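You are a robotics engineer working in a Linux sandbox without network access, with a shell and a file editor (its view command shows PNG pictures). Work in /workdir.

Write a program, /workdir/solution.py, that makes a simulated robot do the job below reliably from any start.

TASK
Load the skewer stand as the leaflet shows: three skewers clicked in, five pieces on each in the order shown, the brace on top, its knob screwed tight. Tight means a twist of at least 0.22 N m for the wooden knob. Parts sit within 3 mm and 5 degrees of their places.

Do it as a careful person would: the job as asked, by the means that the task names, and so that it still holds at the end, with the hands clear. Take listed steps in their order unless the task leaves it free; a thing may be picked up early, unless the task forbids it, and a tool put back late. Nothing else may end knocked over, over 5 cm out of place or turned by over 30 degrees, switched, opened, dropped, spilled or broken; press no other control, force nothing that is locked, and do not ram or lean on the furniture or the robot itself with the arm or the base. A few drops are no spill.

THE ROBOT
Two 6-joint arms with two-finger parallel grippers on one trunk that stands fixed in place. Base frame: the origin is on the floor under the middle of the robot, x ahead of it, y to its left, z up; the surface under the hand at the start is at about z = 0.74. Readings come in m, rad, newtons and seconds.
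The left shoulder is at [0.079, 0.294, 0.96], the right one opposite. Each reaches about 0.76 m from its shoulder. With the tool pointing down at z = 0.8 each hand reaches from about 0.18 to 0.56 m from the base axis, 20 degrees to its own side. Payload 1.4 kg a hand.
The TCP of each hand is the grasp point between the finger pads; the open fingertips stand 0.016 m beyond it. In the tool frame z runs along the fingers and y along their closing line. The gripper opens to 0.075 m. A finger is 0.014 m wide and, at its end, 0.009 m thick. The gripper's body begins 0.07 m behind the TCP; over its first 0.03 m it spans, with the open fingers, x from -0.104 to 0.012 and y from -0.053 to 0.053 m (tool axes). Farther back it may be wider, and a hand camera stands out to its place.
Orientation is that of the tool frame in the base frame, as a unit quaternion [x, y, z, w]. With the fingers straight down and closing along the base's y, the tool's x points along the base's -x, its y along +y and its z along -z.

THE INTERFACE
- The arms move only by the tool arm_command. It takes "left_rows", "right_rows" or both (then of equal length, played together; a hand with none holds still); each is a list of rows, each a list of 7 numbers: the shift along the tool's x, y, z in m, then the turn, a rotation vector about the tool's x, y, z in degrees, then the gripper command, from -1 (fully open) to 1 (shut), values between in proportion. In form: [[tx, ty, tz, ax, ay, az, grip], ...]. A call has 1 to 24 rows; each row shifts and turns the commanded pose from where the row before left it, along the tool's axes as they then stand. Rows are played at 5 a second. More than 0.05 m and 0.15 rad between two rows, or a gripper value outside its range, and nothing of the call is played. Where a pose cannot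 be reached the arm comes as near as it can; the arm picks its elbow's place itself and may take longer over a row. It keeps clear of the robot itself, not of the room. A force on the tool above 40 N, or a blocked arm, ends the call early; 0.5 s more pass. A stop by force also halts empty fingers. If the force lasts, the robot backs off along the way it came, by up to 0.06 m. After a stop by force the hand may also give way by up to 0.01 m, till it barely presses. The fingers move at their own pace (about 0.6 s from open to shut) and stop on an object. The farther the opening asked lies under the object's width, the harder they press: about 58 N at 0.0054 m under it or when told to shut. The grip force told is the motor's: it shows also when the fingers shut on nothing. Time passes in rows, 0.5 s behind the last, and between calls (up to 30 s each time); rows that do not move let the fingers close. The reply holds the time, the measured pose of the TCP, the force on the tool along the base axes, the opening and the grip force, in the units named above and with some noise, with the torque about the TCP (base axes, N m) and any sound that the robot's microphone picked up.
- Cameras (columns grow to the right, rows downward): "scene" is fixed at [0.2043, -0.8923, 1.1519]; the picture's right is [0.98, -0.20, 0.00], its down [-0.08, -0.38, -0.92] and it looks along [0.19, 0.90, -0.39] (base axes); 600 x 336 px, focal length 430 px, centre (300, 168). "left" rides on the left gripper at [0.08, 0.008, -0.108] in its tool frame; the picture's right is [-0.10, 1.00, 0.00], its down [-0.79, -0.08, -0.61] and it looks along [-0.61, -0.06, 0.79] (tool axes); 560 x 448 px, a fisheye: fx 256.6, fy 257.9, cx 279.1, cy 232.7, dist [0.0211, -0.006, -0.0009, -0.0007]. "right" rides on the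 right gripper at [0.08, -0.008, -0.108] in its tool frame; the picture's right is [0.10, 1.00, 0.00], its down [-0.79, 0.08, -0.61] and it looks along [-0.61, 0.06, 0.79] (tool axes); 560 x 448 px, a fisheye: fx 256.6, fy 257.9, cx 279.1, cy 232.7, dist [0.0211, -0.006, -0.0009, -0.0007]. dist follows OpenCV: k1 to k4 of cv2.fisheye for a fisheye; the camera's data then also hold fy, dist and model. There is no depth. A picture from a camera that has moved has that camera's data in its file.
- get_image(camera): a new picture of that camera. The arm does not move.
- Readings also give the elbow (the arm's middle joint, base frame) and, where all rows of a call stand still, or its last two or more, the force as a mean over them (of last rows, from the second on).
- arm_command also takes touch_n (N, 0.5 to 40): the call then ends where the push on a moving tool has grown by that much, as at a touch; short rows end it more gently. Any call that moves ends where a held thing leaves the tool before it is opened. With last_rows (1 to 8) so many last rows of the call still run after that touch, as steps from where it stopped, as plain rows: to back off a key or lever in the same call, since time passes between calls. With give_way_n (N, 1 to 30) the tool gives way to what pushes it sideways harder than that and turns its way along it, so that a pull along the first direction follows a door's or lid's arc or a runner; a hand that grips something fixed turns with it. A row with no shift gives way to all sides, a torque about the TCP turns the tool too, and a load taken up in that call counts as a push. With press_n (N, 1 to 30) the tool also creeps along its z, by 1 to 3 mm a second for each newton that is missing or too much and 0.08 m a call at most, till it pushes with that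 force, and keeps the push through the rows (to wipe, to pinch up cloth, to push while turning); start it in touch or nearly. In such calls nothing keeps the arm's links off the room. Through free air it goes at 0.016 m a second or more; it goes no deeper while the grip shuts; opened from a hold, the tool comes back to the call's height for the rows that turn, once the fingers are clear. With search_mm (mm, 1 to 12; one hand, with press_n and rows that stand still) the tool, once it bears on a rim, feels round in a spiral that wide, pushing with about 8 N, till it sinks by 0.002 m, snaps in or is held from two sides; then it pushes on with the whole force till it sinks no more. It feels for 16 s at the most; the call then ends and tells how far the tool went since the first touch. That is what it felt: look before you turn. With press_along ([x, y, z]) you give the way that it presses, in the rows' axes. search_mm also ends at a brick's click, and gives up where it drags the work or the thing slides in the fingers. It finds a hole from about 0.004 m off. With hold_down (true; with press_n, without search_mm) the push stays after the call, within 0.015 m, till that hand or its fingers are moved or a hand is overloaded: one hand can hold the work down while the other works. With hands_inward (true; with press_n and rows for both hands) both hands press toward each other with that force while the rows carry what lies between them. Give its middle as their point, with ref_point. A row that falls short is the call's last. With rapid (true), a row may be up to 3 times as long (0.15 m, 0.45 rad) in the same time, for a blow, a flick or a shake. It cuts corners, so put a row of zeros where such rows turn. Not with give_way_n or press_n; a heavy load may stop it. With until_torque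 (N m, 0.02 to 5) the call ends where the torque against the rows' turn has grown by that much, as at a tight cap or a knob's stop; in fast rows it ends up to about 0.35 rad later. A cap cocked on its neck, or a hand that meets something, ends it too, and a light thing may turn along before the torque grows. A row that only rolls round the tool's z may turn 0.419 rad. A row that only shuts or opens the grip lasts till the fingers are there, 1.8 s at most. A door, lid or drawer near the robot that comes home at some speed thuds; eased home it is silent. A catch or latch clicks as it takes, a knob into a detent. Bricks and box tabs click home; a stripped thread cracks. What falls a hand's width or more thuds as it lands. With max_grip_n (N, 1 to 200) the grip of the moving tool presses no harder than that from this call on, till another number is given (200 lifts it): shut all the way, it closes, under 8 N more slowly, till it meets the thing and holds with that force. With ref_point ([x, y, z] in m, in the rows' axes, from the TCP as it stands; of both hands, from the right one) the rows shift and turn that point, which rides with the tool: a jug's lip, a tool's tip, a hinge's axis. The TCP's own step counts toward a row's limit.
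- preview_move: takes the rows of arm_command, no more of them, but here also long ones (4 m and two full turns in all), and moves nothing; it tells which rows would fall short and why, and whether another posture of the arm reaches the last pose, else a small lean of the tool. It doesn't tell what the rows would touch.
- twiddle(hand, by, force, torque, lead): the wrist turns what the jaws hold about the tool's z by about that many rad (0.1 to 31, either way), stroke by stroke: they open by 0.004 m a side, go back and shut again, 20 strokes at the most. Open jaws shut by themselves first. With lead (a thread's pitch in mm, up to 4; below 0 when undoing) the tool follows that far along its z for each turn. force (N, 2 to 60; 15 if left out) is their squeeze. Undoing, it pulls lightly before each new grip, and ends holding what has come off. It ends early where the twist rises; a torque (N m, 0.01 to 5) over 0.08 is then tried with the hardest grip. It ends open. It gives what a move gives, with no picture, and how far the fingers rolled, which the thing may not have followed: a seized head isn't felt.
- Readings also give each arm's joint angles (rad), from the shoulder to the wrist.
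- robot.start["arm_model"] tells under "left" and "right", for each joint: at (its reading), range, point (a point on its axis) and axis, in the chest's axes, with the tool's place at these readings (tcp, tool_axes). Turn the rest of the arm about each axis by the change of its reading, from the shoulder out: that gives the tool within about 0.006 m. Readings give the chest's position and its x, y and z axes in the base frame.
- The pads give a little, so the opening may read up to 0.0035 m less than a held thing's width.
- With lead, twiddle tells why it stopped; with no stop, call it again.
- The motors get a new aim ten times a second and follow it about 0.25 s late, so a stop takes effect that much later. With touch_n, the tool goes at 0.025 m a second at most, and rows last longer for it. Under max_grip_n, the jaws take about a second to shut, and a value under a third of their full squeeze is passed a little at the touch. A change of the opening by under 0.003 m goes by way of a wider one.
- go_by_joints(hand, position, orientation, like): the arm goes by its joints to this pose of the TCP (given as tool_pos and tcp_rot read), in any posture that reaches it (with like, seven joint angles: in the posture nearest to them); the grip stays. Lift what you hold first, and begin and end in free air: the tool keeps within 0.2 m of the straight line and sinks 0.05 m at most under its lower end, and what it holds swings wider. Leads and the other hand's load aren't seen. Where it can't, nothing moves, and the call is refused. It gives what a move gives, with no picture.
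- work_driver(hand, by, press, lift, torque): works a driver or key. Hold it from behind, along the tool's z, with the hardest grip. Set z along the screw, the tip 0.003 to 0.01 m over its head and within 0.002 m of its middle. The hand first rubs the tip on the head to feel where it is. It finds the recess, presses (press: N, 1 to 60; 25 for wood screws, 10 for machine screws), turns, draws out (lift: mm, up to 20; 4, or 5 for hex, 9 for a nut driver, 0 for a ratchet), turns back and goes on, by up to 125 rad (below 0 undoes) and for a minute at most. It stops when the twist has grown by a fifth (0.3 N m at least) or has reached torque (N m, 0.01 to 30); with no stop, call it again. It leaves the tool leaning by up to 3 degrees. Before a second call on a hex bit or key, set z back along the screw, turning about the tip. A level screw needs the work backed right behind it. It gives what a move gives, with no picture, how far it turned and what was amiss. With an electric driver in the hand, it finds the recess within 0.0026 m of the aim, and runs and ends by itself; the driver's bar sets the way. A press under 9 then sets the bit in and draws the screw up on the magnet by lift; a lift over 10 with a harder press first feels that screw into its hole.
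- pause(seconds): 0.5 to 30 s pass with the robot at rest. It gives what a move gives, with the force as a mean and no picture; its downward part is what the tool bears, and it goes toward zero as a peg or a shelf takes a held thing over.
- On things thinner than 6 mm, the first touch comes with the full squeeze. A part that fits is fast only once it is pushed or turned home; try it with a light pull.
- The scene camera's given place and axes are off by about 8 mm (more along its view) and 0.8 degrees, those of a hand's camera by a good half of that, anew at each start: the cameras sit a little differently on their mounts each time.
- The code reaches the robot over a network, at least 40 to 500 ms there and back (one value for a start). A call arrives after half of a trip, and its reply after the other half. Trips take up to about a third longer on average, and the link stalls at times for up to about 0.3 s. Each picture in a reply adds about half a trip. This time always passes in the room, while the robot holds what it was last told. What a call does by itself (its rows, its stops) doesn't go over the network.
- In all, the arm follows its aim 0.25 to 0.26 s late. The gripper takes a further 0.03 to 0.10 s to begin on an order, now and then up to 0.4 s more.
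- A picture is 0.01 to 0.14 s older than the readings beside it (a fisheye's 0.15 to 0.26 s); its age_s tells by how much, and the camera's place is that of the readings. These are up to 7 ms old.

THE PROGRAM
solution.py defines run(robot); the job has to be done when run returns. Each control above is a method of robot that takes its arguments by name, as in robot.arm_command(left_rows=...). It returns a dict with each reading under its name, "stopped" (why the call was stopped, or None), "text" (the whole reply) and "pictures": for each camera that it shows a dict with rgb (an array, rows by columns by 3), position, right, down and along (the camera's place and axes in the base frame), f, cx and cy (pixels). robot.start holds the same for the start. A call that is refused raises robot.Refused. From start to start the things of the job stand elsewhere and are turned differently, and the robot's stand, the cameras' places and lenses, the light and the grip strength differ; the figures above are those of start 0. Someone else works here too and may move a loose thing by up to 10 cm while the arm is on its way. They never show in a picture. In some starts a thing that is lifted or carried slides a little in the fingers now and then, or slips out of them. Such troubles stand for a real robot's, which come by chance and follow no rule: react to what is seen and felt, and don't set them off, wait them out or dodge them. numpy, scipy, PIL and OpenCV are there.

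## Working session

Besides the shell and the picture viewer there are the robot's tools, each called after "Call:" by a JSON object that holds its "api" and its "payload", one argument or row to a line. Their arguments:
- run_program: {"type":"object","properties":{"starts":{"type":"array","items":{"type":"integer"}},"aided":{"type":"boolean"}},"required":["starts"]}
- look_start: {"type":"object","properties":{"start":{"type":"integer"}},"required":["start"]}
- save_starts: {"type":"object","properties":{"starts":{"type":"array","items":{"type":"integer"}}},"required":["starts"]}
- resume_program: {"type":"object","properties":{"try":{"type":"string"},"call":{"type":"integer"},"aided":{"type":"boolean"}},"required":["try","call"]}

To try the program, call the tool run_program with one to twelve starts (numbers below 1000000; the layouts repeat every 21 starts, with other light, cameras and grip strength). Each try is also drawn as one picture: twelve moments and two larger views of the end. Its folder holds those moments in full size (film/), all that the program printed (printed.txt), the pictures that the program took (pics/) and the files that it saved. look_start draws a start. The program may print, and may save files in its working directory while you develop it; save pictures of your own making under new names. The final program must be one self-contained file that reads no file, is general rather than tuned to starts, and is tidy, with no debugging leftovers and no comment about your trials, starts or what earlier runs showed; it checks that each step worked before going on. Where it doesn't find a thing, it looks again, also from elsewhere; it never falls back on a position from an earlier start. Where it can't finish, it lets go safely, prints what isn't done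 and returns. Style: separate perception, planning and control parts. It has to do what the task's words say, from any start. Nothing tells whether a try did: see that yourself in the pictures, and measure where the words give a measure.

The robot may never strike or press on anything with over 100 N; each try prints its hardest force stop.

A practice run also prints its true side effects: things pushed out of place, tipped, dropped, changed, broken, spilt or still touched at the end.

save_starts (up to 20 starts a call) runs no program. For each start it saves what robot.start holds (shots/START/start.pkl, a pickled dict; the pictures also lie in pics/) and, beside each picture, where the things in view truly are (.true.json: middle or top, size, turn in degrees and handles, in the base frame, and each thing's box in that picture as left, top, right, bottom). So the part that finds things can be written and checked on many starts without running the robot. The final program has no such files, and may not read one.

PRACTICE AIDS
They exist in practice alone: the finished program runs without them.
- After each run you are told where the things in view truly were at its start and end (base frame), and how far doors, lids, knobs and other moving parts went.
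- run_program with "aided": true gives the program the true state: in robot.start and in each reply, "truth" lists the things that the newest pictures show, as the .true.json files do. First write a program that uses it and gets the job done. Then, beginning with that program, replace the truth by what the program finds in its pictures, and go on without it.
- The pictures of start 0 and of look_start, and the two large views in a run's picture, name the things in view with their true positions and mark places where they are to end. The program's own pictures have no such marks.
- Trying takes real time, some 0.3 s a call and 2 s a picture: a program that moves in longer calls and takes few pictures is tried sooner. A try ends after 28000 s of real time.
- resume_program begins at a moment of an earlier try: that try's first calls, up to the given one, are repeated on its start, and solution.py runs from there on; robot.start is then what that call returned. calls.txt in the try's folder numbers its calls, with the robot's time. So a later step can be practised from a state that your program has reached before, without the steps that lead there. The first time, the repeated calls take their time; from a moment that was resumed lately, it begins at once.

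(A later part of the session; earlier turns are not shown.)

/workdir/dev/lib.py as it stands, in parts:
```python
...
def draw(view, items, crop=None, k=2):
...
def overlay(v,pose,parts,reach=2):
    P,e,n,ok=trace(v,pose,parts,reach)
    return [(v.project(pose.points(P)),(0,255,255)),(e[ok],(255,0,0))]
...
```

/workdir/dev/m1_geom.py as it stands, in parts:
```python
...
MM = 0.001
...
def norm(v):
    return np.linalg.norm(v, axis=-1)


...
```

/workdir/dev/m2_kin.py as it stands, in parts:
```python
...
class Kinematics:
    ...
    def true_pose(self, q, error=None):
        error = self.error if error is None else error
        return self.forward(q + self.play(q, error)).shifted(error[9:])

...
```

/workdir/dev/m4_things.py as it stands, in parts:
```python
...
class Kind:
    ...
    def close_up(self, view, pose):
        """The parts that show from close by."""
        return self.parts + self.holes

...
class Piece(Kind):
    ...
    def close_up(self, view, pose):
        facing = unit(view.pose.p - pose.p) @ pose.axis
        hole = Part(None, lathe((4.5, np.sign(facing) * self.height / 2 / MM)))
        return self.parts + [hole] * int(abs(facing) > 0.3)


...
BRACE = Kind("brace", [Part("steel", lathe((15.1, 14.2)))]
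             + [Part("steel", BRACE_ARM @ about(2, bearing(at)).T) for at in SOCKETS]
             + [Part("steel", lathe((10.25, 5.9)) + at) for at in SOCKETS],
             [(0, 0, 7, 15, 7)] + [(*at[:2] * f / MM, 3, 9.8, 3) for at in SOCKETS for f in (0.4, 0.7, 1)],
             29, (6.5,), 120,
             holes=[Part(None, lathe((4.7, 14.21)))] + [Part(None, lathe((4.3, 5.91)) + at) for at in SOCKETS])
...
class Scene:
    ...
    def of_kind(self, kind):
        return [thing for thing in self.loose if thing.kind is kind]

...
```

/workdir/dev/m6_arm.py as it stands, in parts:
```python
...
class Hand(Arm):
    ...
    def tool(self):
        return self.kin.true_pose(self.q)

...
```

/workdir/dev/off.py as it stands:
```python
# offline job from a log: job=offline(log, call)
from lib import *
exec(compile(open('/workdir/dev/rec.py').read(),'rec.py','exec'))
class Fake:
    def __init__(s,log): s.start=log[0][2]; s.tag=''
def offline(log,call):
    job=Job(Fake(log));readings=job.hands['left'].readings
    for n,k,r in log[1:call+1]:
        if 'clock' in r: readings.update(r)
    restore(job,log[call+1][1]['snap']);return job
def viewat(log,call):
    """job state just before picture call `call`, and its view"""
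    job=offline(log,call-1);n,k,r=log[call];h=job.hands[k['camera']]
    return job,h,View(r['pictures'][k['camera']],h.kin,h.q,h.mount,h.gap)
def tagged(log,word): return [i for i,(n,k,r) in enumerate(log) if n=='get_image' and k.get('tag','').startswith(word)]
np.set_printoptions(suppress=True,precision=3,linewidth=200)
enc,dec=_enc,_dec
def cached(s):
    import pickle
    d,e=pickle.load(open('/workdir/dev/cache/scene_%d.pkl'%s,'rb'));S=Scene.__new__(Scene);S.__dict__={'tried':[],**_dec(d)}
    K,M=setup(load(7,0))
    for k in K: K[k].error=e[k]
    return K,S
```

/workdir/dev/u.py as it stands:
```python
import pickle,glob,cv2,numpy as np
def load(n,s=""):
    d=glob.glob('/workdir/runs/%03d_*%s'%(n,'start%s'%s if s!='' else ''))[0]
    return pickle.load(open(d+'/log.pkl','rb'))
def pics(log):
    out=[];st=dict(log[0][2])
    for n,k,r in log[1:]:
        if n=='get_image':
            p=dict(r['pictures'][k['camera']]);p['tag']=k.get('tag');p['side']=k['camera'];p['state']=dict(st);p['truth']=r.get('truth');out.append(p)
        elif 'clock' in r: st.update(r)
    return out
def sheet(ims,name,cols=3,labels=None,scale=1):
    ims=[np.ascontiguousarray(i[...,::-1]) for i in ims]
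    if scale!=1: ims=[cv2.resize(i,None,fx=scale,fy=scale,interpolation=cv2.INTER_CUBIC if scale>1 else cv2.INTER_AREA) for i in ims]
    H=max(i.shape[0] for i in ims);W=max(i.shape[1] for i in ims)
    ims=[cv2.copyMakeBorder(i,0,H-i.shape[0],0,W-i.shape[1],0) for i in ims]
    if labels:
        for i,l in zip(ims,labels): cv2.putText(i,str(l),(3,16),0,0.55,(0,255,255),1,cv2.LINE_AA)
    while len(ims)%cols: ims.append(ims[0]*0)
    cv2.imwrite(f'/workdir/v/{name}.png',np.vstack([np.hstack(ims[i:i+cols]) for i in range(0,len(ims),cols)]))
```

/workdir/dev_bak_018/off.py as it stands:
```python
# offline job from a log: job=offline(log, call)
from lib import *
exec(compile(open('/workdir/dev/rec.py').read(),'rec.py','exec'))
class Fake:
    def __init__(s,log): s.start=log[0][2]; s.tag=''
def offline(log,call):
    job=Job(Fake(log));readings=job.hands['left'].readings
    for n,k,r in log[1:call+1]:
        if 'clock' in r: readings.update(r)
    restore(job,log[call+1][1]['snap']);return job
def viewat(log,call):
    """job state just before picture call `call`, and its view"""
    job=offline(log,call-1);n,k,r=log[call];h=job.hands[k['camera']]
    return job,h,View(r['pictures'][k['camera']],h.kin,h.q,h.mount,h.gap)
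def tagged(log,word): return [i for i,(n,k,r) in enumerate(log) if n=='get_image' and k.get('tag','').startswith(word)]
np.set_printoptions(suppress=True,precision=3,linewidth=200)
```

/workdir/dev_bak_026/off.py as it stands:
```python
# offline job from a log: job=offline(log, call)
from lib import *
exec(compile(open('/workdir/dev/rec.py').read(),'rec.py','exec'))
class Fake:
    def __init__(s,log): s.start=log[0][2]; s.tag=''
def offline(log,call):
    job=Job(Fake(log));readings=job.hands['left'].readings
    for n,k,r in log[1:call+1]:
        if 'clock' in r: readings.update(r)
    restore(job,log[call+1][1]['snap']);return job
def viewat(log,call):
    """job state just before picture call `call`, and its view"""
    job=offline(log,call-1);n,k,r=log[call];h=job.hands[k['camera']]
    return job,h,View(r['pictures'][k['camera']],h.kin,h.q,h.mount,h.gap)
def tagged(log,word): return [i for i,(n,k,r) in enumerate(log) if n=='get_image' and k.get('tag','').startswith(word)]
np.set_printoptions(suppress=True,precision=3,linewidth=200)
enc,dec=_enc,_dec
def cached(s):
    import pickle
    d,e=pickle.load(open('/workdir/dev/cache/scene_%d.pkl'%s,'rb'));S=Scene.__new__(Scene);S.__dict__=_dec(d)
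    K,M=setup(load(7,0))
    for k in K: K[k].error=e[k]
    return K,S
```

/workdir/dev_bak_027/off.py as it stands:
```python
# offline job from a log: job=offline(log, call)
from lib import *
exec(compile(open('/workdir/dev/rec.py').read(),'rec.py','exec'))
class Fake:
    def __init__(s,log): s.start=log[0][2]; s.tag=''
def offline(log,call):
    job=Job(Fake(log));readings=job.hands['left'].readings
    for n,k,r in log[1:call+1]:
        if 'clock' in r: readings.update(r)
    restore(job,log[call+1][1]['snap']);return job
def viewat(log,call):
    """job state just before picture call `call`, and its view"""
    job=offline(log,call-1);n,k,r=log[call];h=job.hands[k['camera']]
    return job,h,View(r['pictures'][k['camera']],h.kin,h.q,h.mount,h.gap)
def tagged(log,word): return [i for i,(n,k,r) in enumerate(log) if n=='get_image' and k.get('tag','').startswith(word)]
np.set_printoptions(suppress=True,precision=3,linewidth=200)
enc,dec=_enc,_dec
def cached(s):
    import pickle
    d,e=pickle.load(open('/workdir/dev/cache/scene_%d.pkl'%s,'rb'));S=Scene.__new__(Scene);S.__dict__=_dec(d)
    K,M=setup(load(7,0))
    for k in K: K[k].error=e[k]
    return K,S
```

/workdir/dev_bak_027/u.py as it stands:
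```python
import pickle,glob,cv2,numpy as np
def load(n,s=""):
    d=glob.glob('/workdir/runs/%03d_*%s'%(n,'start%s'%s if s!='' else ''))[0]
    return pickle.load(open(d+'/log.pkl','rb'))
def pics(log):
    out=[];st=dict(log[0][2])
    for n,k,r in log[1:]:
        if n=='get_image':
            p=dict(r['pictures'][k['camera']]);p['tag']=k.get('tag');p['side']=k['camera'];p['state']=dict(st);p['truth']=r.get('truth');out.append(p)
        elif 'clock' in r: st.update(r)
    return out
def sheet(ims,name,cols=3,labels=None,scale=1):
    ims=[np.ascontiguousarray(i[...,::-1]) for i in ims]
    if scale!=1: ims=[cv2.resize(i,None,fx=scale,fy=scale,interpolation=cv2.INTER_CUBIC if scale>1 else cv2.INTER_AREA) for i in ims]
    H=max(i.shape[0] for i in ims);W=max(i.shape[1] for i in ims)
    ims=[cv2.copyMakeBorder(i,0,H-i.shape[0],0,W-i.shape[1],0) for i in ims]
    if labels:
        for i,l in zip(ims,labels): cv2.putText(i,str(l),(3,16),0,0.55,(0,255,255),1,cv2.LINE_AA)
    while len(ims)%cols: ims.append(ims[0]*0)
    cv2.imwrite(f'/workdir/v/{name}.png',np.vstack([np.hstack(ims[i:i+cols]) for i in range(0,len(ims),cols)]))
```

```bash
cd /workdir; for s in 46 57 62; do echo == $s; grep -nE "^\[|Setback|survey|search|heard|left the tool|carried" runs/031_start$s/printed.txt | grep -v "heard: snap" | cut -c1-150 | head -60; done
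```

```text
== 46
19:survey 48 stand [ 401.24 -165.87  740.  ] {'skewer': 3, 'onion': 3, 'pork': 3, 'pickle': 3, 'sausage': 3, 'pineapple': 3, 'brace': 1, 'knob': 1}
20:[48 64s] skewer right [ 548.66 -457.29  774.5 ] to [ 432.44 -109.99  770.5 ] cost 0.25 tilt 25 hold 25
45:[73 127s] skewer right [ 557.54 -347.63  774.5 ] to [ 337.24 -166.79  770.5 ] cost 0.25 tilt 25 hold 25
67:[93 154s] skewer right [ 553.07 -401.94  774.5 ] to [ 434.03 -220.83  770.5 ] cost 0.25 tilt 25 hold 25
88:[113 181s] onion right [360.76 150.87 760.43] to [ 337.24 -166.79  840.5 ] cost 1.23 tilt 25 hold 25
109:[134 221s] onion right [527.91  85.31 759.48] to [ 434.03 -220.83  840.5 ] cost 1.66 tilt 38 hold 38
128:[154 257s] onion left [674.33 163.81 749.43] to [ 432.44 -109.99  840.5 ] cost 1.82 tilt 44 hold 44
132:Setback with the onion: it isn't between the jaws
133:[161 271s] onion left [676.26 164.92 749.42] to [ 432.44 -109.99  840.5 ] cost 1.84 tilt 44 hold 44
152:[180 298s] pork left [433.3  191.52 763.61] to [ 337.24 -166.79  836.  ] cost 1.22 tilt 38 hold 38
172:[200 332s] pork left [630.62  57.63 764.15] to [ 432.44 -109.99  836.  ] cost 1.36 tilt 44 hold 44
190:[219 365s] pork right [622.37 -34.92 753.85] to [ 434.03 -220.83  836.  ] cost 1.76 tilt 50 hold 50
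209:[239 401s] pickle right [301.92 -25.05 748.61] to [ 434.03 -220.83  855.  ] cost 0.67 tilt 10 hold 10
228:[257 434s] pickle left [615.43 297.53 749.36] to [ 337.24 -166.79  840.  ] cost 0.91 tilt 38 hold 38
246:[278 472s] pickle left [417.95 312.03 748.71] to [ 432.44 -109.99  840.  ] cost 0.94 tilt 38 hold 38
265:[298 505s] sausage right [298.21 148.9  750.91] to [ 434.03 -220.83  850.  ] cost 0.30 tilt 18 hold 18
285:[318 543s] sausage left [487.85 204.49 760.91] to [ 337.24 -166.79  850.  ] cost 0.73 tilt 38 hold 38
303:[336 574s] sausage left [348.96 288.69 751.3 ] to [ 432.44 -109.99  850.  ] cost 0.79 tilt 38 hold 38
307:Setback with the sausage: it isn't between the jaws
308:[342 586s] sausage left [350.7  291.15 751.82] to [ 432.44 -109.99  850.  ] cost 0.77 tilt 38 hold 38
312:Setback with the sausage: it isn't between the jaws
313:[348 594s] sausage left [351.23 289.6  751.65] to [ 432.44 -109.99  850.  ] cost 0.78 tilt 38 hold 38
330:[364 620s] pineapple right [331.84 202.63 760.63] to [ 434.03 -220.83  871.5 ] cost 0.57 tilt 32 hold 32
349:[384 657s] pineapple left [589.45 178.01 760.8 ] to [ 432.44 -109.99  871.5 ] cost 0.71 tilt 38 hold 38
367:[405 691s] pineapple left [477.35 282.62 750.06] to [ 337.24 -166.79  871.5 ] cost 0.82 tilt 32 hold 32
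387:[425 722s] brace right [ 407.02 -389.9   764.94] to [ 401.24 -165.87  895.5 ] cost 0.05 tilt 9 hold 10
412:Setback with the brace: it slipped out of the jaws
415:search 476 12 {'skewer': 0, 'onion': 0, 'pork': 0, 'pickle': 0, 'sausage': 0, 'pineapple': 0, 'brace': 1, 'knob': 1}
416:Setback with the brace: there is no way to take it
419:search 501 12 {'skewer': 0, 'onion': 0, 'pork': 0, 'pickle': 0, 'sausage': 0, 'pineapple': 0, 'brace': 1, 'knob': 1}
420:Setback with the brace: there is no way to take it
423:search 525 11 {'skewer': 0, 'onion': 0, 'pork': 0, 'pickle': 0, 'sausage': 0, 'pineapple': 0, 'brace': 1, 'knob': 1}
424:Setback with the brace: there is no way to take it
427:search 551 12 {'skewer': 0, 'onion': 0, 'pork': 0, 'pickle': 0, 'sausage': 0, 'pineapple': 0, 'brace': 1, 'knob': 1}
428:Setback with the brace: there is no way to take it
431:search 576 12 {'skewer': 0, 'onion': 0, 'pork': 0, 'pickle': 0, 'sausage': 0, 'pineapple': 0, 'brace': 1, 'knob': 1}
432:Setback with the brace: there is no way to take it
435:search 600 11 {'skewer': 0, 'onion': 0, 'pork': 0, 'pickle': 0, 'sausage': 0, 'pineapple': 0, 'brace': 1, 'knob': 1}
436:Setback with the brace: there is no way to take it
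439:search 626 12 {'skewer': 0, 'onion': 0, 'pork': 0, 'pickle': 0, 'sausage': 0, 'pineapple': 0, 'brace': 1, 'knob': 1}
440:Setback with the brace: there is no way to take it
443:search 651 12 {'skewer': 0, 'onion': 0, 'pork': 0, 'pickle': 0, 'sausage': 0, 'pineapple': 0, 'brace': 1, 'knob': 1}
444:Setback with the brace: there is no way to take it
447:search 675 11 {'skewer': 0, 'onion': 0, 'pork': 0, 'pickle': 0, 'sausage': 0, 'pineapple': 0, 'brace': 1, 'knob': 1}
448:Setback with the brace: there is no way to take it
451:search 701 12 {'skewer': 0, 'onion': 0, 'pork': 0, 'pickle': 0, 'sausage': 0, 'pineapple': 0, 'brace': 1, 'knob': 1}
452:Setback with the brace: there is no way to take it
455:search 726 12 {'skewer': 0, 'onion': 0, 'pork': 0, 'pickle': 0, 'sausage': 0, 'pineapple': 0, 'brace': 1, 'knob': 1}
456:Setback with the brace: there is no way to take it
459:search 750 11 {'skewer': 0, 'onion': 0, 'pork': 0, 'pickle': 0, 'sausage': 0, 'pineapple': 0, 'brace': 1, 'knob': 1}
460:Setback with the brace: there is no way to take it
463:search 776 12 {'skewer': 0, 'onion': 0, 'pork': 0, 'pickle': 0, 'sausage': 0, 'pineapple': 0, 'brace': 1, 'knob': 1}
464:Setback with the brace: there is no way to take it
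467:search 801 12 {'skewer': 0, 'onion': 0, 'pork': 0, 'pickle': 0, 'sausage': 0, 'pineapple': 0, 'brace': 1, 'knob': 1}
468:Setback with the brace: there is no way to take it
471:search 825 11 {'skewer': 0, 'onion': 0, 'pork': 0, 'pickle': 0, 'sausage': 0, 'pineapple': 0, 'brace': 1, 'knob': 1}
472:Setback with the brace: there is no way to take it
475:search 851 12 {'skewer': 0, 'onion': 0, 'pork': 0, 'pickle': 0, 'sausage': 0, 'pineapple': 0, 'brace': 1, 'knob': 1}
476:Setback with the brace: there is no way to take it
479:search 876 12 {'skewer': 0, 'onion': 0, 'pork': 0, 'pickle': 0, 'sausage': 0, 'pineapple': 0, 'brace': 1, 'knob': 1}
== 57
18:survey 24 stand [ 403.03 -115.    740.  ] {'skewer': 3, 'onion': 3, 'pork': 3, 'pickle': 3, 'sausage': 3, 'pineapple': 3, 'brace': 1, 'knob': 1}
19:[24 25s] skewer right [ 478.66 -412.69  774.5 ] to [ 435.71 -170.03  770.5 ] cost 0.04 tilt 10 hold 10
39:[43 79s] skewer right [ 479.78 -357.06  774.5 ] to [ 339.04 -115.78  770.5 ] cost 0.05 tilt 10 hold 10
61:[63 109s] skewer right [ 476.7  -468.06  774.5 ] to [434.36 -59.19 770.5 ] cost 0.05 tilt 10 hold 10
83:[84 142s] onion left [436.53  33.03 749.44] to [ 339.04 -115.78  840.5 ] cost 1.48 tilt 32 hold 32
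101:[103 176s] onion right [428.5  189.3  759.81] to [ 435.71 -170.03  840.5 ] cost 1.67 tilt 38 hold 38
120:[124 217s] onion left [282.42 309.9  748.92] to [434.36 -59.19 840.5 ] cost 1.67 tilt 32 hold 32
138:[142 249s] pork right [ 552.78 -175.61  754.52] to [ 435.71 -170.03  851.  ] cost 1.00 tilt 18 hold 18
157:[162 285s] pork left [638.78 144.47 754.03] to [ 339.04 -115.78  836.  ] cost 1.17 tilt 38 hold 38
175:[182 323s] pork left [395.43 286.2  755.83] to [434.36 -59.19 836.  ] cost 1.61 tilt 34 hold 50
178:Setback with the pork: it lies otherwise than it seemed
179:[185 336s] pork left [397.07 289.9  755.38] to [434.36 -59.19 836.  ] cost 2.92 tilt 35 hold 57
203:[209 371s] pickle left [513.71 230.67 760.06] to [ 339.04 -115.78  840.  ] cost 0.69 tilt 25 hold 25
222:[227 398s] pickle left [614.65 245.98 748.92] to [434.36 -59.19 840.  ] cost 0.76 tilt 32 hold 32
242:[247 429s] pickle right [558.5   56.87 759.37] to [ 435.71 -170.03  840.  ] cost 1.35 tilt 44 hold 44
259:[265 462s] sausage right [497.79  33.96 755.9 ] to [434.36 -59.19 850.  ] cost 0.39 tilt 20 hold 18
265:Setback with the sausage: the jaws missed it
266:[274 483s] sausage right [497.69  33.5  755.44] to [ 435.71 -170.03  850.  ] cost 0.42 tilt 17 hold 10
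269:Setback with the sausage: it lies otherwise than it seemed
270:[276 488s] sausage right [ 559.53 -122.22  751.76] to [ 435.71 -170.03  850.  ] cost 0.42 tilt 25 hold 25
289:[296 523s] sausage left [310.2  249.57 762.02] to [ 339.04 -115.78  850.  ] cost 0.53 tilt 25 hold 25
294:    > 305 stopped in row 10 (left hand): the held thing left the tool; the commanded pose is now the measured one
295:Setback with the sausage: it slipped out of the jaws
303:search 330 12 {'skewer': 0, 'onion': 0, 'pork': 0, 'pickle': 0, 'sausage': 2, 'pineapple': 3, 'brace': 1, 'knob': 1}
304:[330 570s] sausage right [374.77 149.99 761.79] to [ 338.75 -115.18  850.  ] cost 0.41 tilt 25 hold 25
324:[350 628s] sausage left [492.33  33.82 755.69] to [434.35 -59.06 850.  ] cost 2.40 tilt 47 hold -40
328:Setback with the sausage: it isn't where it was
329:Setback with the sausage: it isn't to be seen
336:search 383 12 {'skewer': 0, 'onion': 0, 'pork': 0, 'pickle': 0, 'sausage': 1, 'pineapple': 3, 'brace': 1, 'knob': 1}
337:Setback with the sausage: there is no way to take it
344:search 405 10 {'skewer': 0, 'onion': 0, 'pork': 0, 'pickle': 0, 'sausage': 1, 'pineapple': 3, 'brace': 1, 'knob': 1}
345:[405 734s] sausage left [491.93  33.33 755.4 ] to [433.77 -59.3  849.99] cost 1.93 tilt 47 hold -40
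348:Setback with the sausage: it lies otherwise than it seemed
349:[408 766s] sausage left [493.01  30.95 758.82] to [433.77 -59.3  849.99] cost 4.35 tilt 33 hold 57
353:Setback with the sausage: it isn't between the jaws
354:Setback with the sausage: there is no way to take it
361:search 446 12 {'skewer': 0, 'onion': 0, 'pork': 0, 'pickle': 0, 'sausage': 1, 'pineapple': 3, 'brace': 1, 'knob': 1}
362:Setback with the sausage: there is no way to take it
369:search 471 12 {'skewer': 0, 'onion': 0, 'pork': 0, 'pickle': 0, 'sausage': 1, 'pineapple': 3, 'brace': 1, 'knob': 1}
370:[471 883s] sausage left [492.8   31.18 755.73] to [434.13 -59.25 849.98] cost 3.52 tilt 47 hold -40
374:Setback with the sausage: it isn't where it was
375:Setback with the sausage: it isn't to be seen
382:search 495 10 {'skewer': 0, 'onion': 0, 'pork': 0, 'pickle': 0, 'sausage': 1, 'pineapple': 3, 'brace': 1, 'knob': 1}
383:[495 947s] sausage left [492.03  31.94 756.11] to [433.84 -58.72 849.98] cost 2.81 tilt 30 hold 57
387:Setback with the sausage: it isn't between the jaws
388:[505 985s] sausage left [495.82  30.43 755.4 ] to [433.84 -58.72 849.98] cost 5.00 tilt 26 hold 64
392:Setback with the sausage: it isn't between the jaws
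393:[514 999s] sausage left [495.58  24.64 755.81] to [433.84 -58.72 849.98] cost 3.14 tilt 48 hold -40
397:Setback with the sausage: it isn't where it was
398:Setback with the sausage: it isn't to be seen
405:search 542 12 {'skewer': 0, 'onion': 0, 'pork': 0, 'pickle': 0, 'sausage': 1, 'pineapple': 3, 'brace': 1, 'knob': 1}
406:Setback with the sausage: there is no way to take it
413:search 567 12 {'skewer': 0, 'onion': 0, 'pork': 0, 'pickle': 0, 'sausage': 1, 'pineapple': 3, 'brace': 1, 'knob': 1}
414:[567 1097s] sausage left [493.06  22.52 755.62] to [434.   -59.25 849.98] cost 6.54 tilt 26 hold 64
431:[587 1158s] pineapple left [493.48 316.47 750.14] to [ 338.52 -115.56  871.48] cost 0.50 tilt 25 hold 25
450:[607 1192s] pineapple right [232.95 203.85 751.92] to [ 435.03 -170.1   871.48] cost 0.67 tilt 25 hold 25
458:Setback with the pineapple: it isn't between the jaws
459:[618 1214s] pineapple right [226.26 216.33 753.22] to [ 435.03 -170.1   871.48] cost 0.39 tilt 29 hold 25
467:Setback with the pineapple: it isn't between the jaws
468:[627 1226s] pineapple right [227.3  215.53 753.2 ] to [ 435.03 -170.1   871.48] cost 1.07 tilt 48 hold 44
== 62
19:survey 48 stand [ 285.4  -109.29  740.  ] {'skewer': 3, 'onion': 3, 'pork': 3, 'pickle': 3, 'sausage': 3, 'pineapple': 3, 'brace': 1, 'knob': 1}
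20:[48] carry stand right [ 285.4  -109.29  740.  ] to [ 360.4  -109.29  740.  ] turn 0 cost 2.44 tilt 10
23:    carried [ -8.46  -6.96 -24.36] [ -1.2  -1.2 -22.3] gap 7.1
24:    carried [-19.36   1.02 -25.48] [ -4.9   1.6 -14.4] gap 7.1
25:    carried [-19.79   0.93   2.34] [-4.5  7.7  3.4] gap 7.2
43:search 85 12 {'skewer': 3, 'onion': 3, 'pork': 3, 'pickle': 3, 'sausage': 3, 'pineapple': 3, 'brace': 1, 'knob': 1}
44:[85 142s] skewer right [ 446.82 -464.38  774.5 ] to [387.14 -65.39 770.5 ] cost 0.04 tilt 10 hold 10
63:[102 194s] skewer right [ 442.82 -408.82  774.5 ] to [ 343.16 -167.15  770.5 ] cost 0.04 tilt 10 hold 10
86:[123 225s] skewer right [ 439.55 -353.64  774.5 ] to [277.03 -78.18 770.5 ] cost 0.04 tilt 10 hold 10
107:[141 251s] onion left [457.48 289.55 748.7 ] to [277.03 -78.18 840.5 ] cost 1.37 tilt 25 hold 25
128:[163 288s] onion right [334.64 242.37 760.14] to [ 343.16 -167.15  840.5 ] cost 1.60 tilt 38 hold 38
146:[182 328s] onion left [199.18 227.81 754.73] to [387.14 -65.39 840.5 ] cost 1.76 tilt 4 hold -20
151:Setback with the onion: it isn't between the jaws
152:[195 352s] onion left [200.56 227.86 754.13] to [387.14 -65.39 840.5 ] cost 2.30 tilt 18 hold -40
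183:    > 218 heard: thud
186:[220 391s] pork left [530.4  295.3  753.79] to [277.03 -78.18 836.  ] cost 1.03 tilt 25 hold 25
208:[242 431s] pork left [519.75  -8.19 753.54] to [387.14 -65.39 836.  ] cost 1.07 tilt 32 hold 32
227:[262 468s] pork right [391.54  38.38 759.63] to [ 343.16 -167.15  836.  ] cost 1.09 tilt 16 hold -10
245:[282 509s] pickle left [257.92 239.75 760.53] to [277.03 -78.18 840.  ] cost 0.55 tilt 16 hold 25
255:Setback with the pickle: it isn't between the jaws
256:[292 523s] pickle left [412.57 145.7  759.87] to [387.14 -65.39 840.  ] cost 0.63 tilt 25 hold 25
274:[309 549s] pickle left [258.95 240.12 759.86] to [277.03 -78.18 840.  ] cost 0.70 tilt 26 hold 25
283:Setback with the pickle: it isn't between the jaws
284:[320 568s] pickle left [258.07 242.97 759.87] to [277.03 -78.18 840.  ] cost 0.72 tilt 23 hold 25
304:[343 604s] pickle right [185.28   9.53 748.58] to [ 343.16 -167.15  840.  ] cost 0.88 tilt 20 hold -20
327:[367 656s] sausage left [391.11 292.79 750.81] to [277.03 -78.18 850.  ] cost 0.36 tilt 18 hold 18
345:[386 690s] sausage left [469.45 124.66 761.58] to [387.14 -65.39 850.  ] cost 0.42 tilt 25 hold 25
365:[405 723s] sausage right [465.74  26.56 754.99] to [ 343.16 -167.15  850.  ] cost 0.97 tilt 48 hold -40
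382:[424 761s] pineapple right [247.05  89.12 760.47] to [ 343.16 -167.15  871.5 ] cost 0.20 tilt 10 hold 10
400:[443 799s] pineapple left [253.25 312.26 750.3 ] to [277.03 -78.18 871.5 ] cost 0.39 tilt 18 hold 18
419:[464 833s] pineapple left [566.38 211.39 750.29] to [387.14 -65.39 871.5 ] cost 0.42 tilt 25 hold 25
438:[485 870s] brace right [ 296.95 -417.18  765.36] to [ 335.78 -103.57  895.5 ] cost 0.05 tilt 9 hold 10
456:[504 900s] knob right [ 541.74 -397.65  766.92] to [ 335.78 -103.57  944.  ] cost 0.17 tilt 18 hold 18
480:[529] tighten right angle 3.32 tilt 0 [ 335.25 -101.35  946.13]
```

View /workdir/runs/031_start46/film.png

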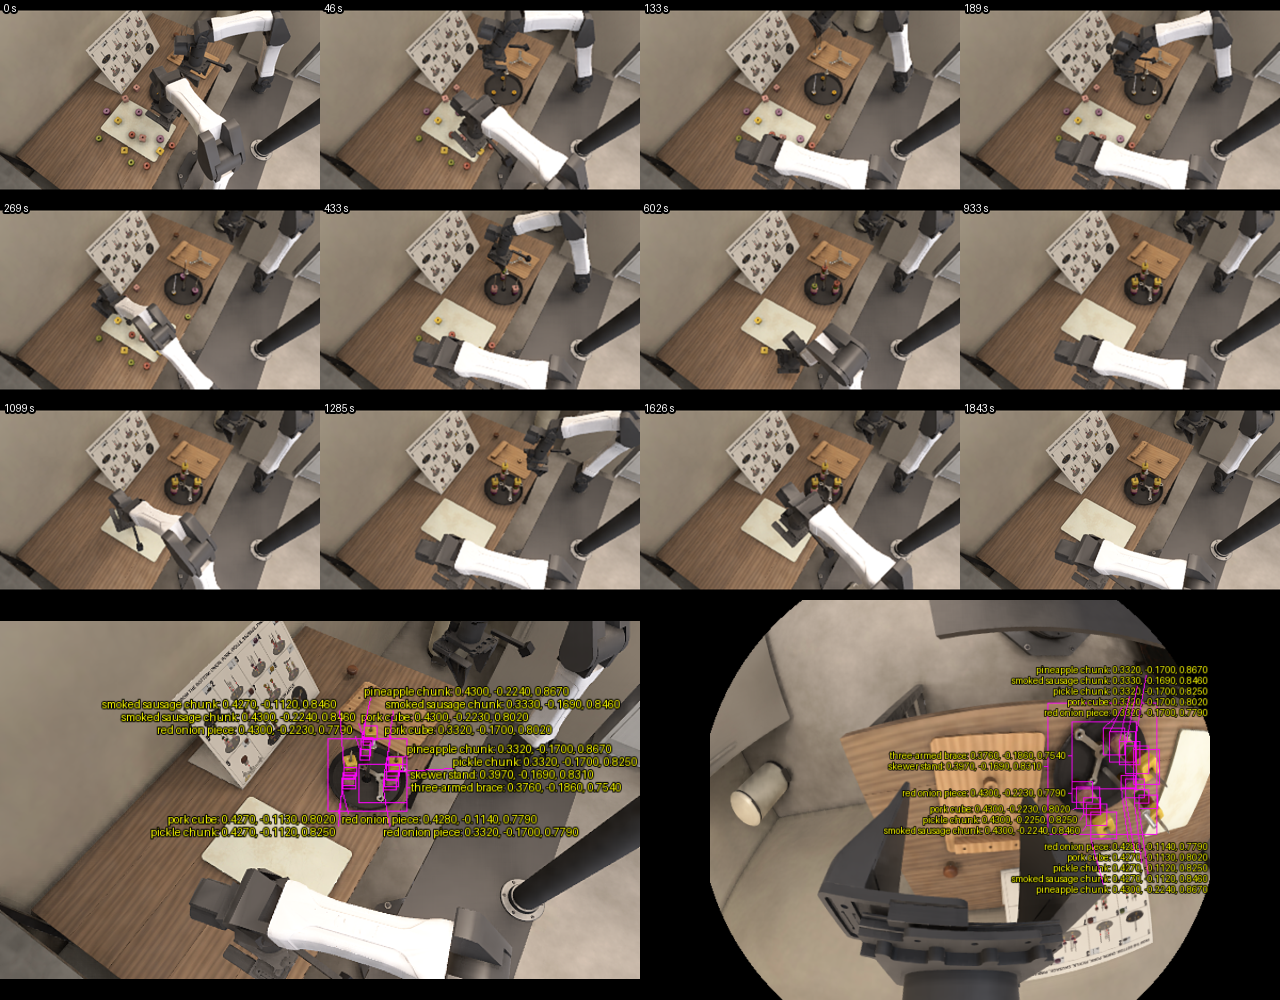

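```bash
cd /workdir; sed -n 387,414p runs/031_start46/printed.txt | cut -c1-160; echo; sed -n 20,28p runs/031_start62/printed.txt | cut -c1-160; sed -n '425,452p' runs/031_start46/calls.txt | cut -c1-100 | tr '\n' ';'
```

```text
[425 722s] brace right [ 407.02 -389.9   764.94] to [ 401.24 -165.87  895.5 ] cost 0.05 tilt 9 hold 10
    ways ['1: 0.75']
    examine [-0.09  0.86 -1.01] tilt 1 agree 0.75
    at [0.7  0.04 0.06] [-0.18 -0.59 -0.1 ] agree 0.67 err [2.13 0.15 2.13] grounded [0. 0. 0.]
    gap 26.7 held [ 4.85  0.96 -0.13]
    in hand [0.27 0.59 0.6 ] [ 6.14 -6.51 -0.25] agree 0.23
    stand [ 1.53 -0.95  0.82] [-0.2  -0.12  0.15] agree 0.84
    miss [ 2.36 -0.48] height 21.9 lean 0.4
      aim [1.22 0.79] twist 0.1 height 6.0
      aim [-0.33 -0.39] twist 0.0 height 6.5
    in hand [-0.33 -0.78  1.8 ] [-0.43 -7.67 -2.46] agree 0.23
    stand [ 1.65 -0.87  1.03] [ 0.04 -0.14 -0.07] agree 0.84
    miss [-0.3  -1.09] height 6.3 lean 0.3
      aim [-0.3  -1.09] twist -0.2 height 6.3
      aim [0.37 0.77] twist 0.1 height 7.0
      aim [-0.31 -1.04] twist -0.3 height 7.0
      aim [0.99 0.63] twist 0.0 height 7.0
      aim [-0.39 -0.26] twist -0.0 height 7.0
    dipped 0.9 off [-0.08 -0.4 ] F [-1.1  0.5  0.6]
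    > 447 stopped in row 2 (right hand): the force on the tool changed by as much as was asked; the commanded pose now l
    lowered 2.6 of 31.5 off [-3.19 -1.46] F [-0.5 -0.5 -0.4] gap 0.0
    > 448 stopped in row 2 (right hand): the force on the tool changed by as much as was asked; the commanded pose now l
    lowered 6.3 of 31.5 off [-3.8  -1.38] F [-0.7 -0.8 -1.4] gap 0.0
    > 449 stopped in row 2 (right hand): the force on the tool changed by as much as was asked; the commanded pose now l
    lowered 6.9 of 31.5 off [-6.4  -2.34] F [-1.6 -0.4 -0.5] gap 0.0
Setback with the brace: it slipped out of the jaws
    follow stand [-0.86 -0.19  0.  ] [0.49, 0.41, 0.42, 0.41, 0.46, 0.49, 0.45, 0.43, 0.42, 0.41, 0.41]
    new knob [ 631.77 -504.32  765.63] tilt 0 score 0.81 4

[48] carry stand right [ 285.4  -109.29  740.  ] to [ 360.4  -109.29  740.  ] turn 0 cost 2.44 tilt 10
    stand [0.57 2.49 1.82] [ 0.25 -0.15  0.  ] agree 0.85
    gap 7.2 err [ 0.17 -0.19 -0.72] [ 1.6 -1.7  0.4]
    carried [ -8.46  -6.96 -24.36] [ -1.2  -1.2 -22.3] gap 7.1
    carried [-19.36   1.02 -25.48] [ -4.9   1.6 -14.4] gap 7.1
    carried [-19.79   0.93   2.34] [-4.5  7.7  3.4] gap 7.2
    follow stand [-24.65   6.42  -0.  ] [0.1, 0.53, 0.62, 0.62, 0.62, 0.52, 0.52, 0.52, 0.52, 0.52, 0.52]
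    new pineapple [566.38 211.39 750.29] tilt 0 score 1.12 4
    new onion [457.48 289.55 748.7 ] tilt 0 score 1.08 4
425 722.6 s get_image;426 727.6 s arm_command;427 729.9 s arm_command;428 730.0 s get_image;429 732.0 s arm_command;430 733.9 s arm_command;431 734.0 s get_image;432 735.6 s arm_command;433 736.8 s arm_command;434 738.1 s arm_command;435 739.1 s arm_command;436 740.7 s arm_command;437 744.5 s arm_command;438 744.5 s get_image;439 747.9 s arm_command;440 748.9 s arm_command;441 749.0 s get_image;442 751.9 s arm_command;443 752.9 s arm_command;444 753.9 s arm_command;445 755.0 s arm_command;446 756.4 s arm_command;447 757.8 s arm_command;448 759.2 s arm_command;449 760.8 s arm_command;450 762.9 s arm_command;451 765.6 s arm_command;452 767.2 s arm_command;
```

```bash
cd /workdir/dev; cat t30.py; cat sh.py; python - <<'EOF'
from u import *
L=load(31,46)
for i in range(430,451):
    n,k,r=L[i]
    if n=='arm_command': print(i,len(k['right_rows']),'gap %.1f'%(r['right_finger_gap']*1e3),'grip',r['right_grip_force'],r['right_contact_force'],r['stopped'],[l for l in r['text'].splitlines() if l.startswith('heard')])
    else: print(i,k['tag'])
EOF
```

```text
from off import *
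import sys
log=load(int(sys.argv[1]),sys.argv[2]);ims=[]
for c in map(int,sys.argv[3:]):
    job,h,v=viewat(log,c);S=job.scene;it=[];vv=v
    if h.load:
        kind=h.load.kind;f=fit_in_hand(v,Load(kind,getattr(h.load,'taken',h.load.pose),getattr(h.load,'bumped',False)))
        vv=v.without([f.pose.points(p.body) for p in kind.parts]);it=overlay(v,f.pose,kind.close_up(v,f.pose))
        print(c,'hand',f.x[:3]/MM,f.x[3:]/DEG,'%.2f'%f.agreement)
    g=fit_pose([vv],S.stand_parts(),S.stand,(4*MM,3*MM,0.5*DEG,1*DEG),(8,4,2,2))
    print(c,'stand',g.x[:3]/MM,g.x[3:]/DEG,'doubt',g.doubt[:3]/MM,'%.2f'%g.agreement)
    ims.append(draw(v,it+overlay(vv,g.pose,S.stand_parts()),None,2)[:,140:980])
sheet(ims,'a',2)
# sh.py run start first last [cols] [scale] [crop x0 y0 x1 y1]: contact sheet of the program's pictures
import sys
from u import *
r,s,a,b=map(int,sys.argv[1:5]);cols=int(sys.argv[5]) if len(sys.argv)>5 else 3;sc=float(sys.argv[6]) if len(sys.argv)>6 else 1
c=list(map(int,sys.argv[7:11])) if len(sys.argv)>7 else [0,0,560,345]
P=pics(load(r,s));print(len(P));I=list(range(len(P)))[a:b]
sheet([P[i]['rgb'][c[1]:c[3],c[0]:c[2]] for i in I],'a',cols,['%d %s'%(i,P[i]['tag']) for i in I],sc)
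430 4 gap 42.8 grip 0.0 [-1.1, 0.5, -0.8] None []
431 at brace
432 2 gap 42.8 grip 0.0 [0.6, 0.5, 0.5] None []
433 3 gap 42.8 grip 0.1 [1.6, -0.2, 1.2] None []
434 3 gap 42.8 grip 0.1 [0.9, 0.2, 1.1] None []
435 1 gap 26.7 grip 56.2 [0.4, -0.3, 0.9] None []
436 5 gap 26.7 grip 55.6 [-0.8, -0.5, -1.0] None []
437 14 gap 26.7 grip 56.2 [-1.5, -0.8, -2.4] None []
438 over brace
439 4 gap 26.7 grip 56.1 [-0.3, 1.0, -0.3] None []
440 2 gap 26.7 grip 56.1 [0.0, 0.4, -0.9] None []
441 over brace
442 2 gap 26.7 grip 55.9 [-0.5, 0.2, -0.7] None []
443 2 gap 26.7 grip 55.2 [0.3, 0.0, -0.5] None []
444 2 gap 26.7 grip 55.9 [-0.2, -0.3, -0.4] None []
445 2 gap 26.7 grip 55.9 [0.2, -0.1, -0.5] None []
446 4 gap 26.7 grip 55.4 [-1.1, 0.5, 0.6] None []
447 5 gap 0.0 grip 43.2 [-0.5, -0.5, -0.4] stopped in row 2 (right hand): the force on the tool changed by as much as was asked; the commanded pose now lies on the row's line, as far along as the tool got []
448 5 gap 0.0 grip 42.8 [-0.7, -0.8, -1.4] stopped in row 2 (right hand): the force on the tool changed by as much as was asked; the commanded pose now lies on the row's line, as far along as the tool got []
449 4 gap 0.0 grip 43.4 [-1.6, -0.4, -0.5] stopped in row 2 (right hand): the force on the tool changed by as much as was asked; the commanded pose now lies on the row's line, as far along as the tool got []
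450 4 gap 0.0 grip 43.1 [-1.5, -0.3, -0.8] None []
```

```bash
cd /workdir/dev; python - <<'EOF'
from off import *
L=load(31,46);ims=[]
for c in (428,431,438,441):
    job,h,v=viewat(L,c)
    if h.load: P=v.tool@h.load.pose
    else: P=job.scene.of_kind(BRACE)[0].pose
    ims.append(draw(v,overlay(v,P,BRACE.close_up(v,P)),None,2)[100:720,220:900])
sheet(ims,'a',2)
EOF
```

```text
(no output)
```

View /workdir/v/a.png

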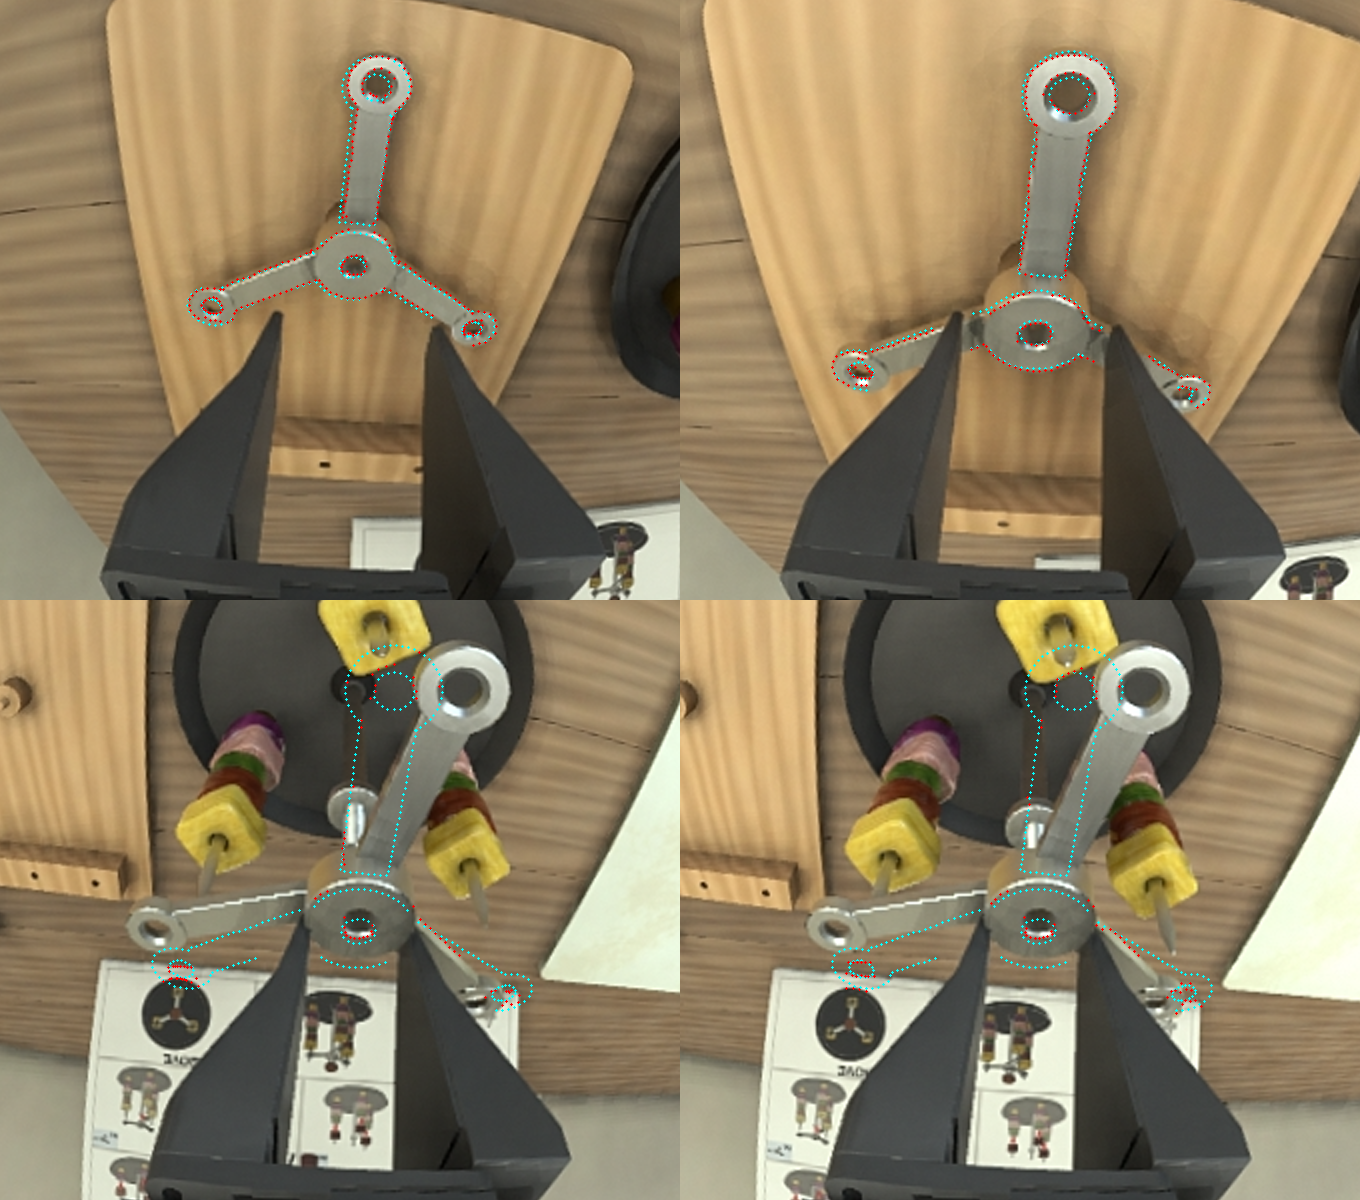

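```bash
cd /workdir/dev; cat > t68.py <<'EOF'
# the last moves of each pick: error to the goal after each call
from off import *
import sys
for rs in eval(sys.argv[1]):
    L=load(*rs)
    for c in tagged(L,'at '):
        if L[c][1]['tag']!=L[c+1][1]['tag']: continue
        side=L[c][1]['camera'];job=offline(L,c);kin=job.hands[side].kin;row=[]
        for i in (c-2,c-1,c+1,c+2,c+3):
            k,r=L[i][1:]
            if 'follow' not in k or i>c and 'touch_n' not in k: break
            _,q0,lead,doubt,goals,q1,lead1=k['follow']
            row.append('%s%4.1f>%4.1f%s'%('| ' if i==c+1 else '',norm(kin.true_pose(q0).p-kin.true_pose(goals[-1]).p)/MM,norm(kin.true_pose(q1).p-kin.true_pose(goals[-1]).p)/MM,'S' if r['stopped'] else ' '))
            if len(sys.argv)>2 and i>=c-1: row.append(str(((q1-goals[-1])*1e3).round().astype(int)))
        print(rs[1],c,L[c][1]['tag'][3:7],side[0],*row)
EOF
python t68.py "[(31,46),(31,57),(31,62)]"
```

```text
46 54 skew r 33.7> 5.2  18.9>10.1  | 10.1> 3.6 
46 78 skew r 32.6> 2.5  23.4> 4.3  |  4.4> 3.8 
46 98 skew r 30.8> 1.7  23.1> 3.2  |  3.5> 3.6 
46 119 onio r 34.1> 1.1  22.5> 3.2  |  3.9> 4.0 
46 140 onio r 31.6> 1.0  22.8> 1.8  |  3.2> 2.5 
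46 160 onio l 29.6> 4.5  23.0> 4.2 
46 166 onio l 28.0> 9.5  28.9> 2.9  |  5.6> 1.8 
46 185 pork l 32.5> 3.8  24.0> 2.9  |  4.4> 1.2 
46 205 pork l 31.8> 2.8  23.4> 7.5  |  8.4> 2.7 
46 225 pork r 27.0> 4.6  21.8> 2.4  |  4.8> 2.7 
46 244 pick r 30.2> 1.6  23.4> 2.5 
46 263 pick l 33.2> 6.0  24.5> 3.5  |  4.3> 2.9 
46 283 pick l 26.7> 3.1  22.6> 1.9  |  3.7> 0.6 
46 304 saus r 34.2> 2.0  22.6> 0.8 
46 324 saus l 28.1> 1.2  22.1> 1.9 
46 341 saus l 28.3> 1.2  22.3> 4.1 
46 347 saus l 29.4> 2.8  21.9> 2.3 
46 353 saus l 28.1> 0.7  21.5> 1.0 
46 370 pine r 36.6> 1.5  21.8> 5.2  |  6.3> 3.6 
46 390 pine l 30.1> 2.2  21.7> 2.1  |  3.6> 1.9 
46 410 pine l 31.7> 0.4  22.2> 1.6  |  2.7> 2.1 
46 431 brac r 28.8> 3.2  21.3> 3.4  |  3.0> 5.4   5.4> 5.0   5.0> 4.4 
57 30 skew r 33.0> 1.7  22.6> 1.5 
57 48 skew r 31.4> 1.0  22.9> 2.1 
57 69 skew r 32.4> 1.5  22.9> 2.6 
57 90 onio l 33.1> 1.7  23.1> 2.8  |  3.1> 2.3 
57 110 onio r 35.5> 2.1  21.2> 2.0  |  2.9> 1.0 
57 130 onio l 28.8> 2.8  21.8> 1.2 
57 148 pork r 33.2> 6.6  23.3> 2.5  |  3.2> 4.9   4.9> 2.1 
57 168 pork l 35.7> 3.0  21.8> 2.0  |  4.6> 3.6 
57 190 pork l 27.5> 1.8  23.0> 6.4  |  6.8> 6.6   6.6> 6.2   6.2> 5.9 
57 214 pick l 33.3> 1.8  23.2> 2.7 
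57 232 pick l 34.9> 2.6  19.6> 1.9  |  2.5> 2.4 
57 253 pick r 32.5> 6.7  25.8> 2.2  |  5.7> 1.4 
57 270 saus r 30.8> 8.9  27.1>15.5  | 16.8> 3.8S
57 282 saus r 34.1> 7.2  25.5> 1.2  |  3.4> 1.7 
57 302 saus l 26.8> 0.8  21.6> 1.9 
57 335 saus r 33.2> 2.5  21.8> 1.5  |  3.0> 1.3 
57 417 saus l 27.8> 8.0  17.2>14.5  | 17.8>13.0  13.0>12.4  12.4>12.6 
57 501 saus l 29.5> 0.9  22.3>11.5  | 13.1>10.5  10.5> 9.9   9.9> 9.9 
57 510 saus l 24.5> 4.9  19.0> 9.1  |  9.5> 8.1   8.1> 6.9   6.9> 7.1 
57 573 saus l 30.1> 3.3  21.4> 5.1  |  5.4> 5.3   5.3> 4.8 
57 592 pine l 29.7> 2.4  23.3> 2.7  |  3.0> 2.6 
57 614 pine r 40.6> 1.1  22.2>14.5  | 14.5>14.5  14.5>13.8  13.8>10.0 
57 623 pine r 29.3>11.9  32.0>14.9  | 15.0>15.2  15.2>14.6  14.6>14.6 
57 632 pine r 31.8> 6.8  26.5> 4.9  |  6.7> 4.2   4.2> 2.0 
57 653 pine l 36.0> 6.1  25.3> 4.3  |  8.1> 2.7 
57 673 brac r 27.7> 0.4  22.2> 3.6  |  3.2> 1.6 
57 694 knob r 33.6> 4.2  20.7> 2.2 
62 90 skew r 29.7> 1.4  21.5> 2.1 
62 108 skew r 26.0> 3.4  24.3> 3.3 
62 128 skew r 27.5> 2.0  22.9> 0.9 
62 147 onio l 28.1> 2.8  20.3> 2.3  |  3.5> 1.6 
62 170 onio r 36.8> 2.7  23.7> 1.5 
62 188 onio l 28.4> 0.8  21.6>15.5 
62 200 onio l 28.6> 1.9  22.7> 2.7  |  2.8> 2.7S
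62 225 pork l 30.3> 4.8  19.8> 2.2  |  4.1> 3.5 
62 248 pork l 32.5> 3.1  22.9> 2.9  |  5.2> 1.9 
62 268 pork r 35.8> 7.6  17.1> 5.8  |  3.5> 1.5 
62 288 pick l 31.0>10.2  30.9>30.9  | 31.2>31.2  31.2>31.2  31.2>30.7 
62 297 pick l 28.1> 1.6  21.9> 1.9 
62 315 pick l 28.8>14.7  36.6>35.8  | 35.1>35.0  35.0>35.0  35.0>35.0 
62 326 pick l 32.2> 1.1  22.1> 2.0  |  3.0> 4.2   4.2> 3.0 
62 350 pick r 29.5> 3.0  21.3> 4.5  |  4.3> 4.0   4.0> 3.4 
62 373 saus l 28.7> 1.3  23.1> 1.9  |  3.3> 2.8 
62 391 saus l 30.8> 4.0  22.9> 0.3 
62 411 saus r 32.4> 4.0  23.5> 3.9  |  4.8> 0.9 
62 430 pine r 31.2> 1.5  22.5> 3.6  |  3.8> 1.1 
62 449 pine l 30.6> 2.9  21.9>11.9  | 10.8> 4.7   4.7> 4.9 
62 470 pine l 33.3> 2.9  22.3> 2.7  |  3.8> 2.1 
62 491 brac r 29.3> 2.2  21.3> 2.2  |  4.2> 2.3 
62 509 knob r 31.2> 2.1  23.9> 0.8 
```

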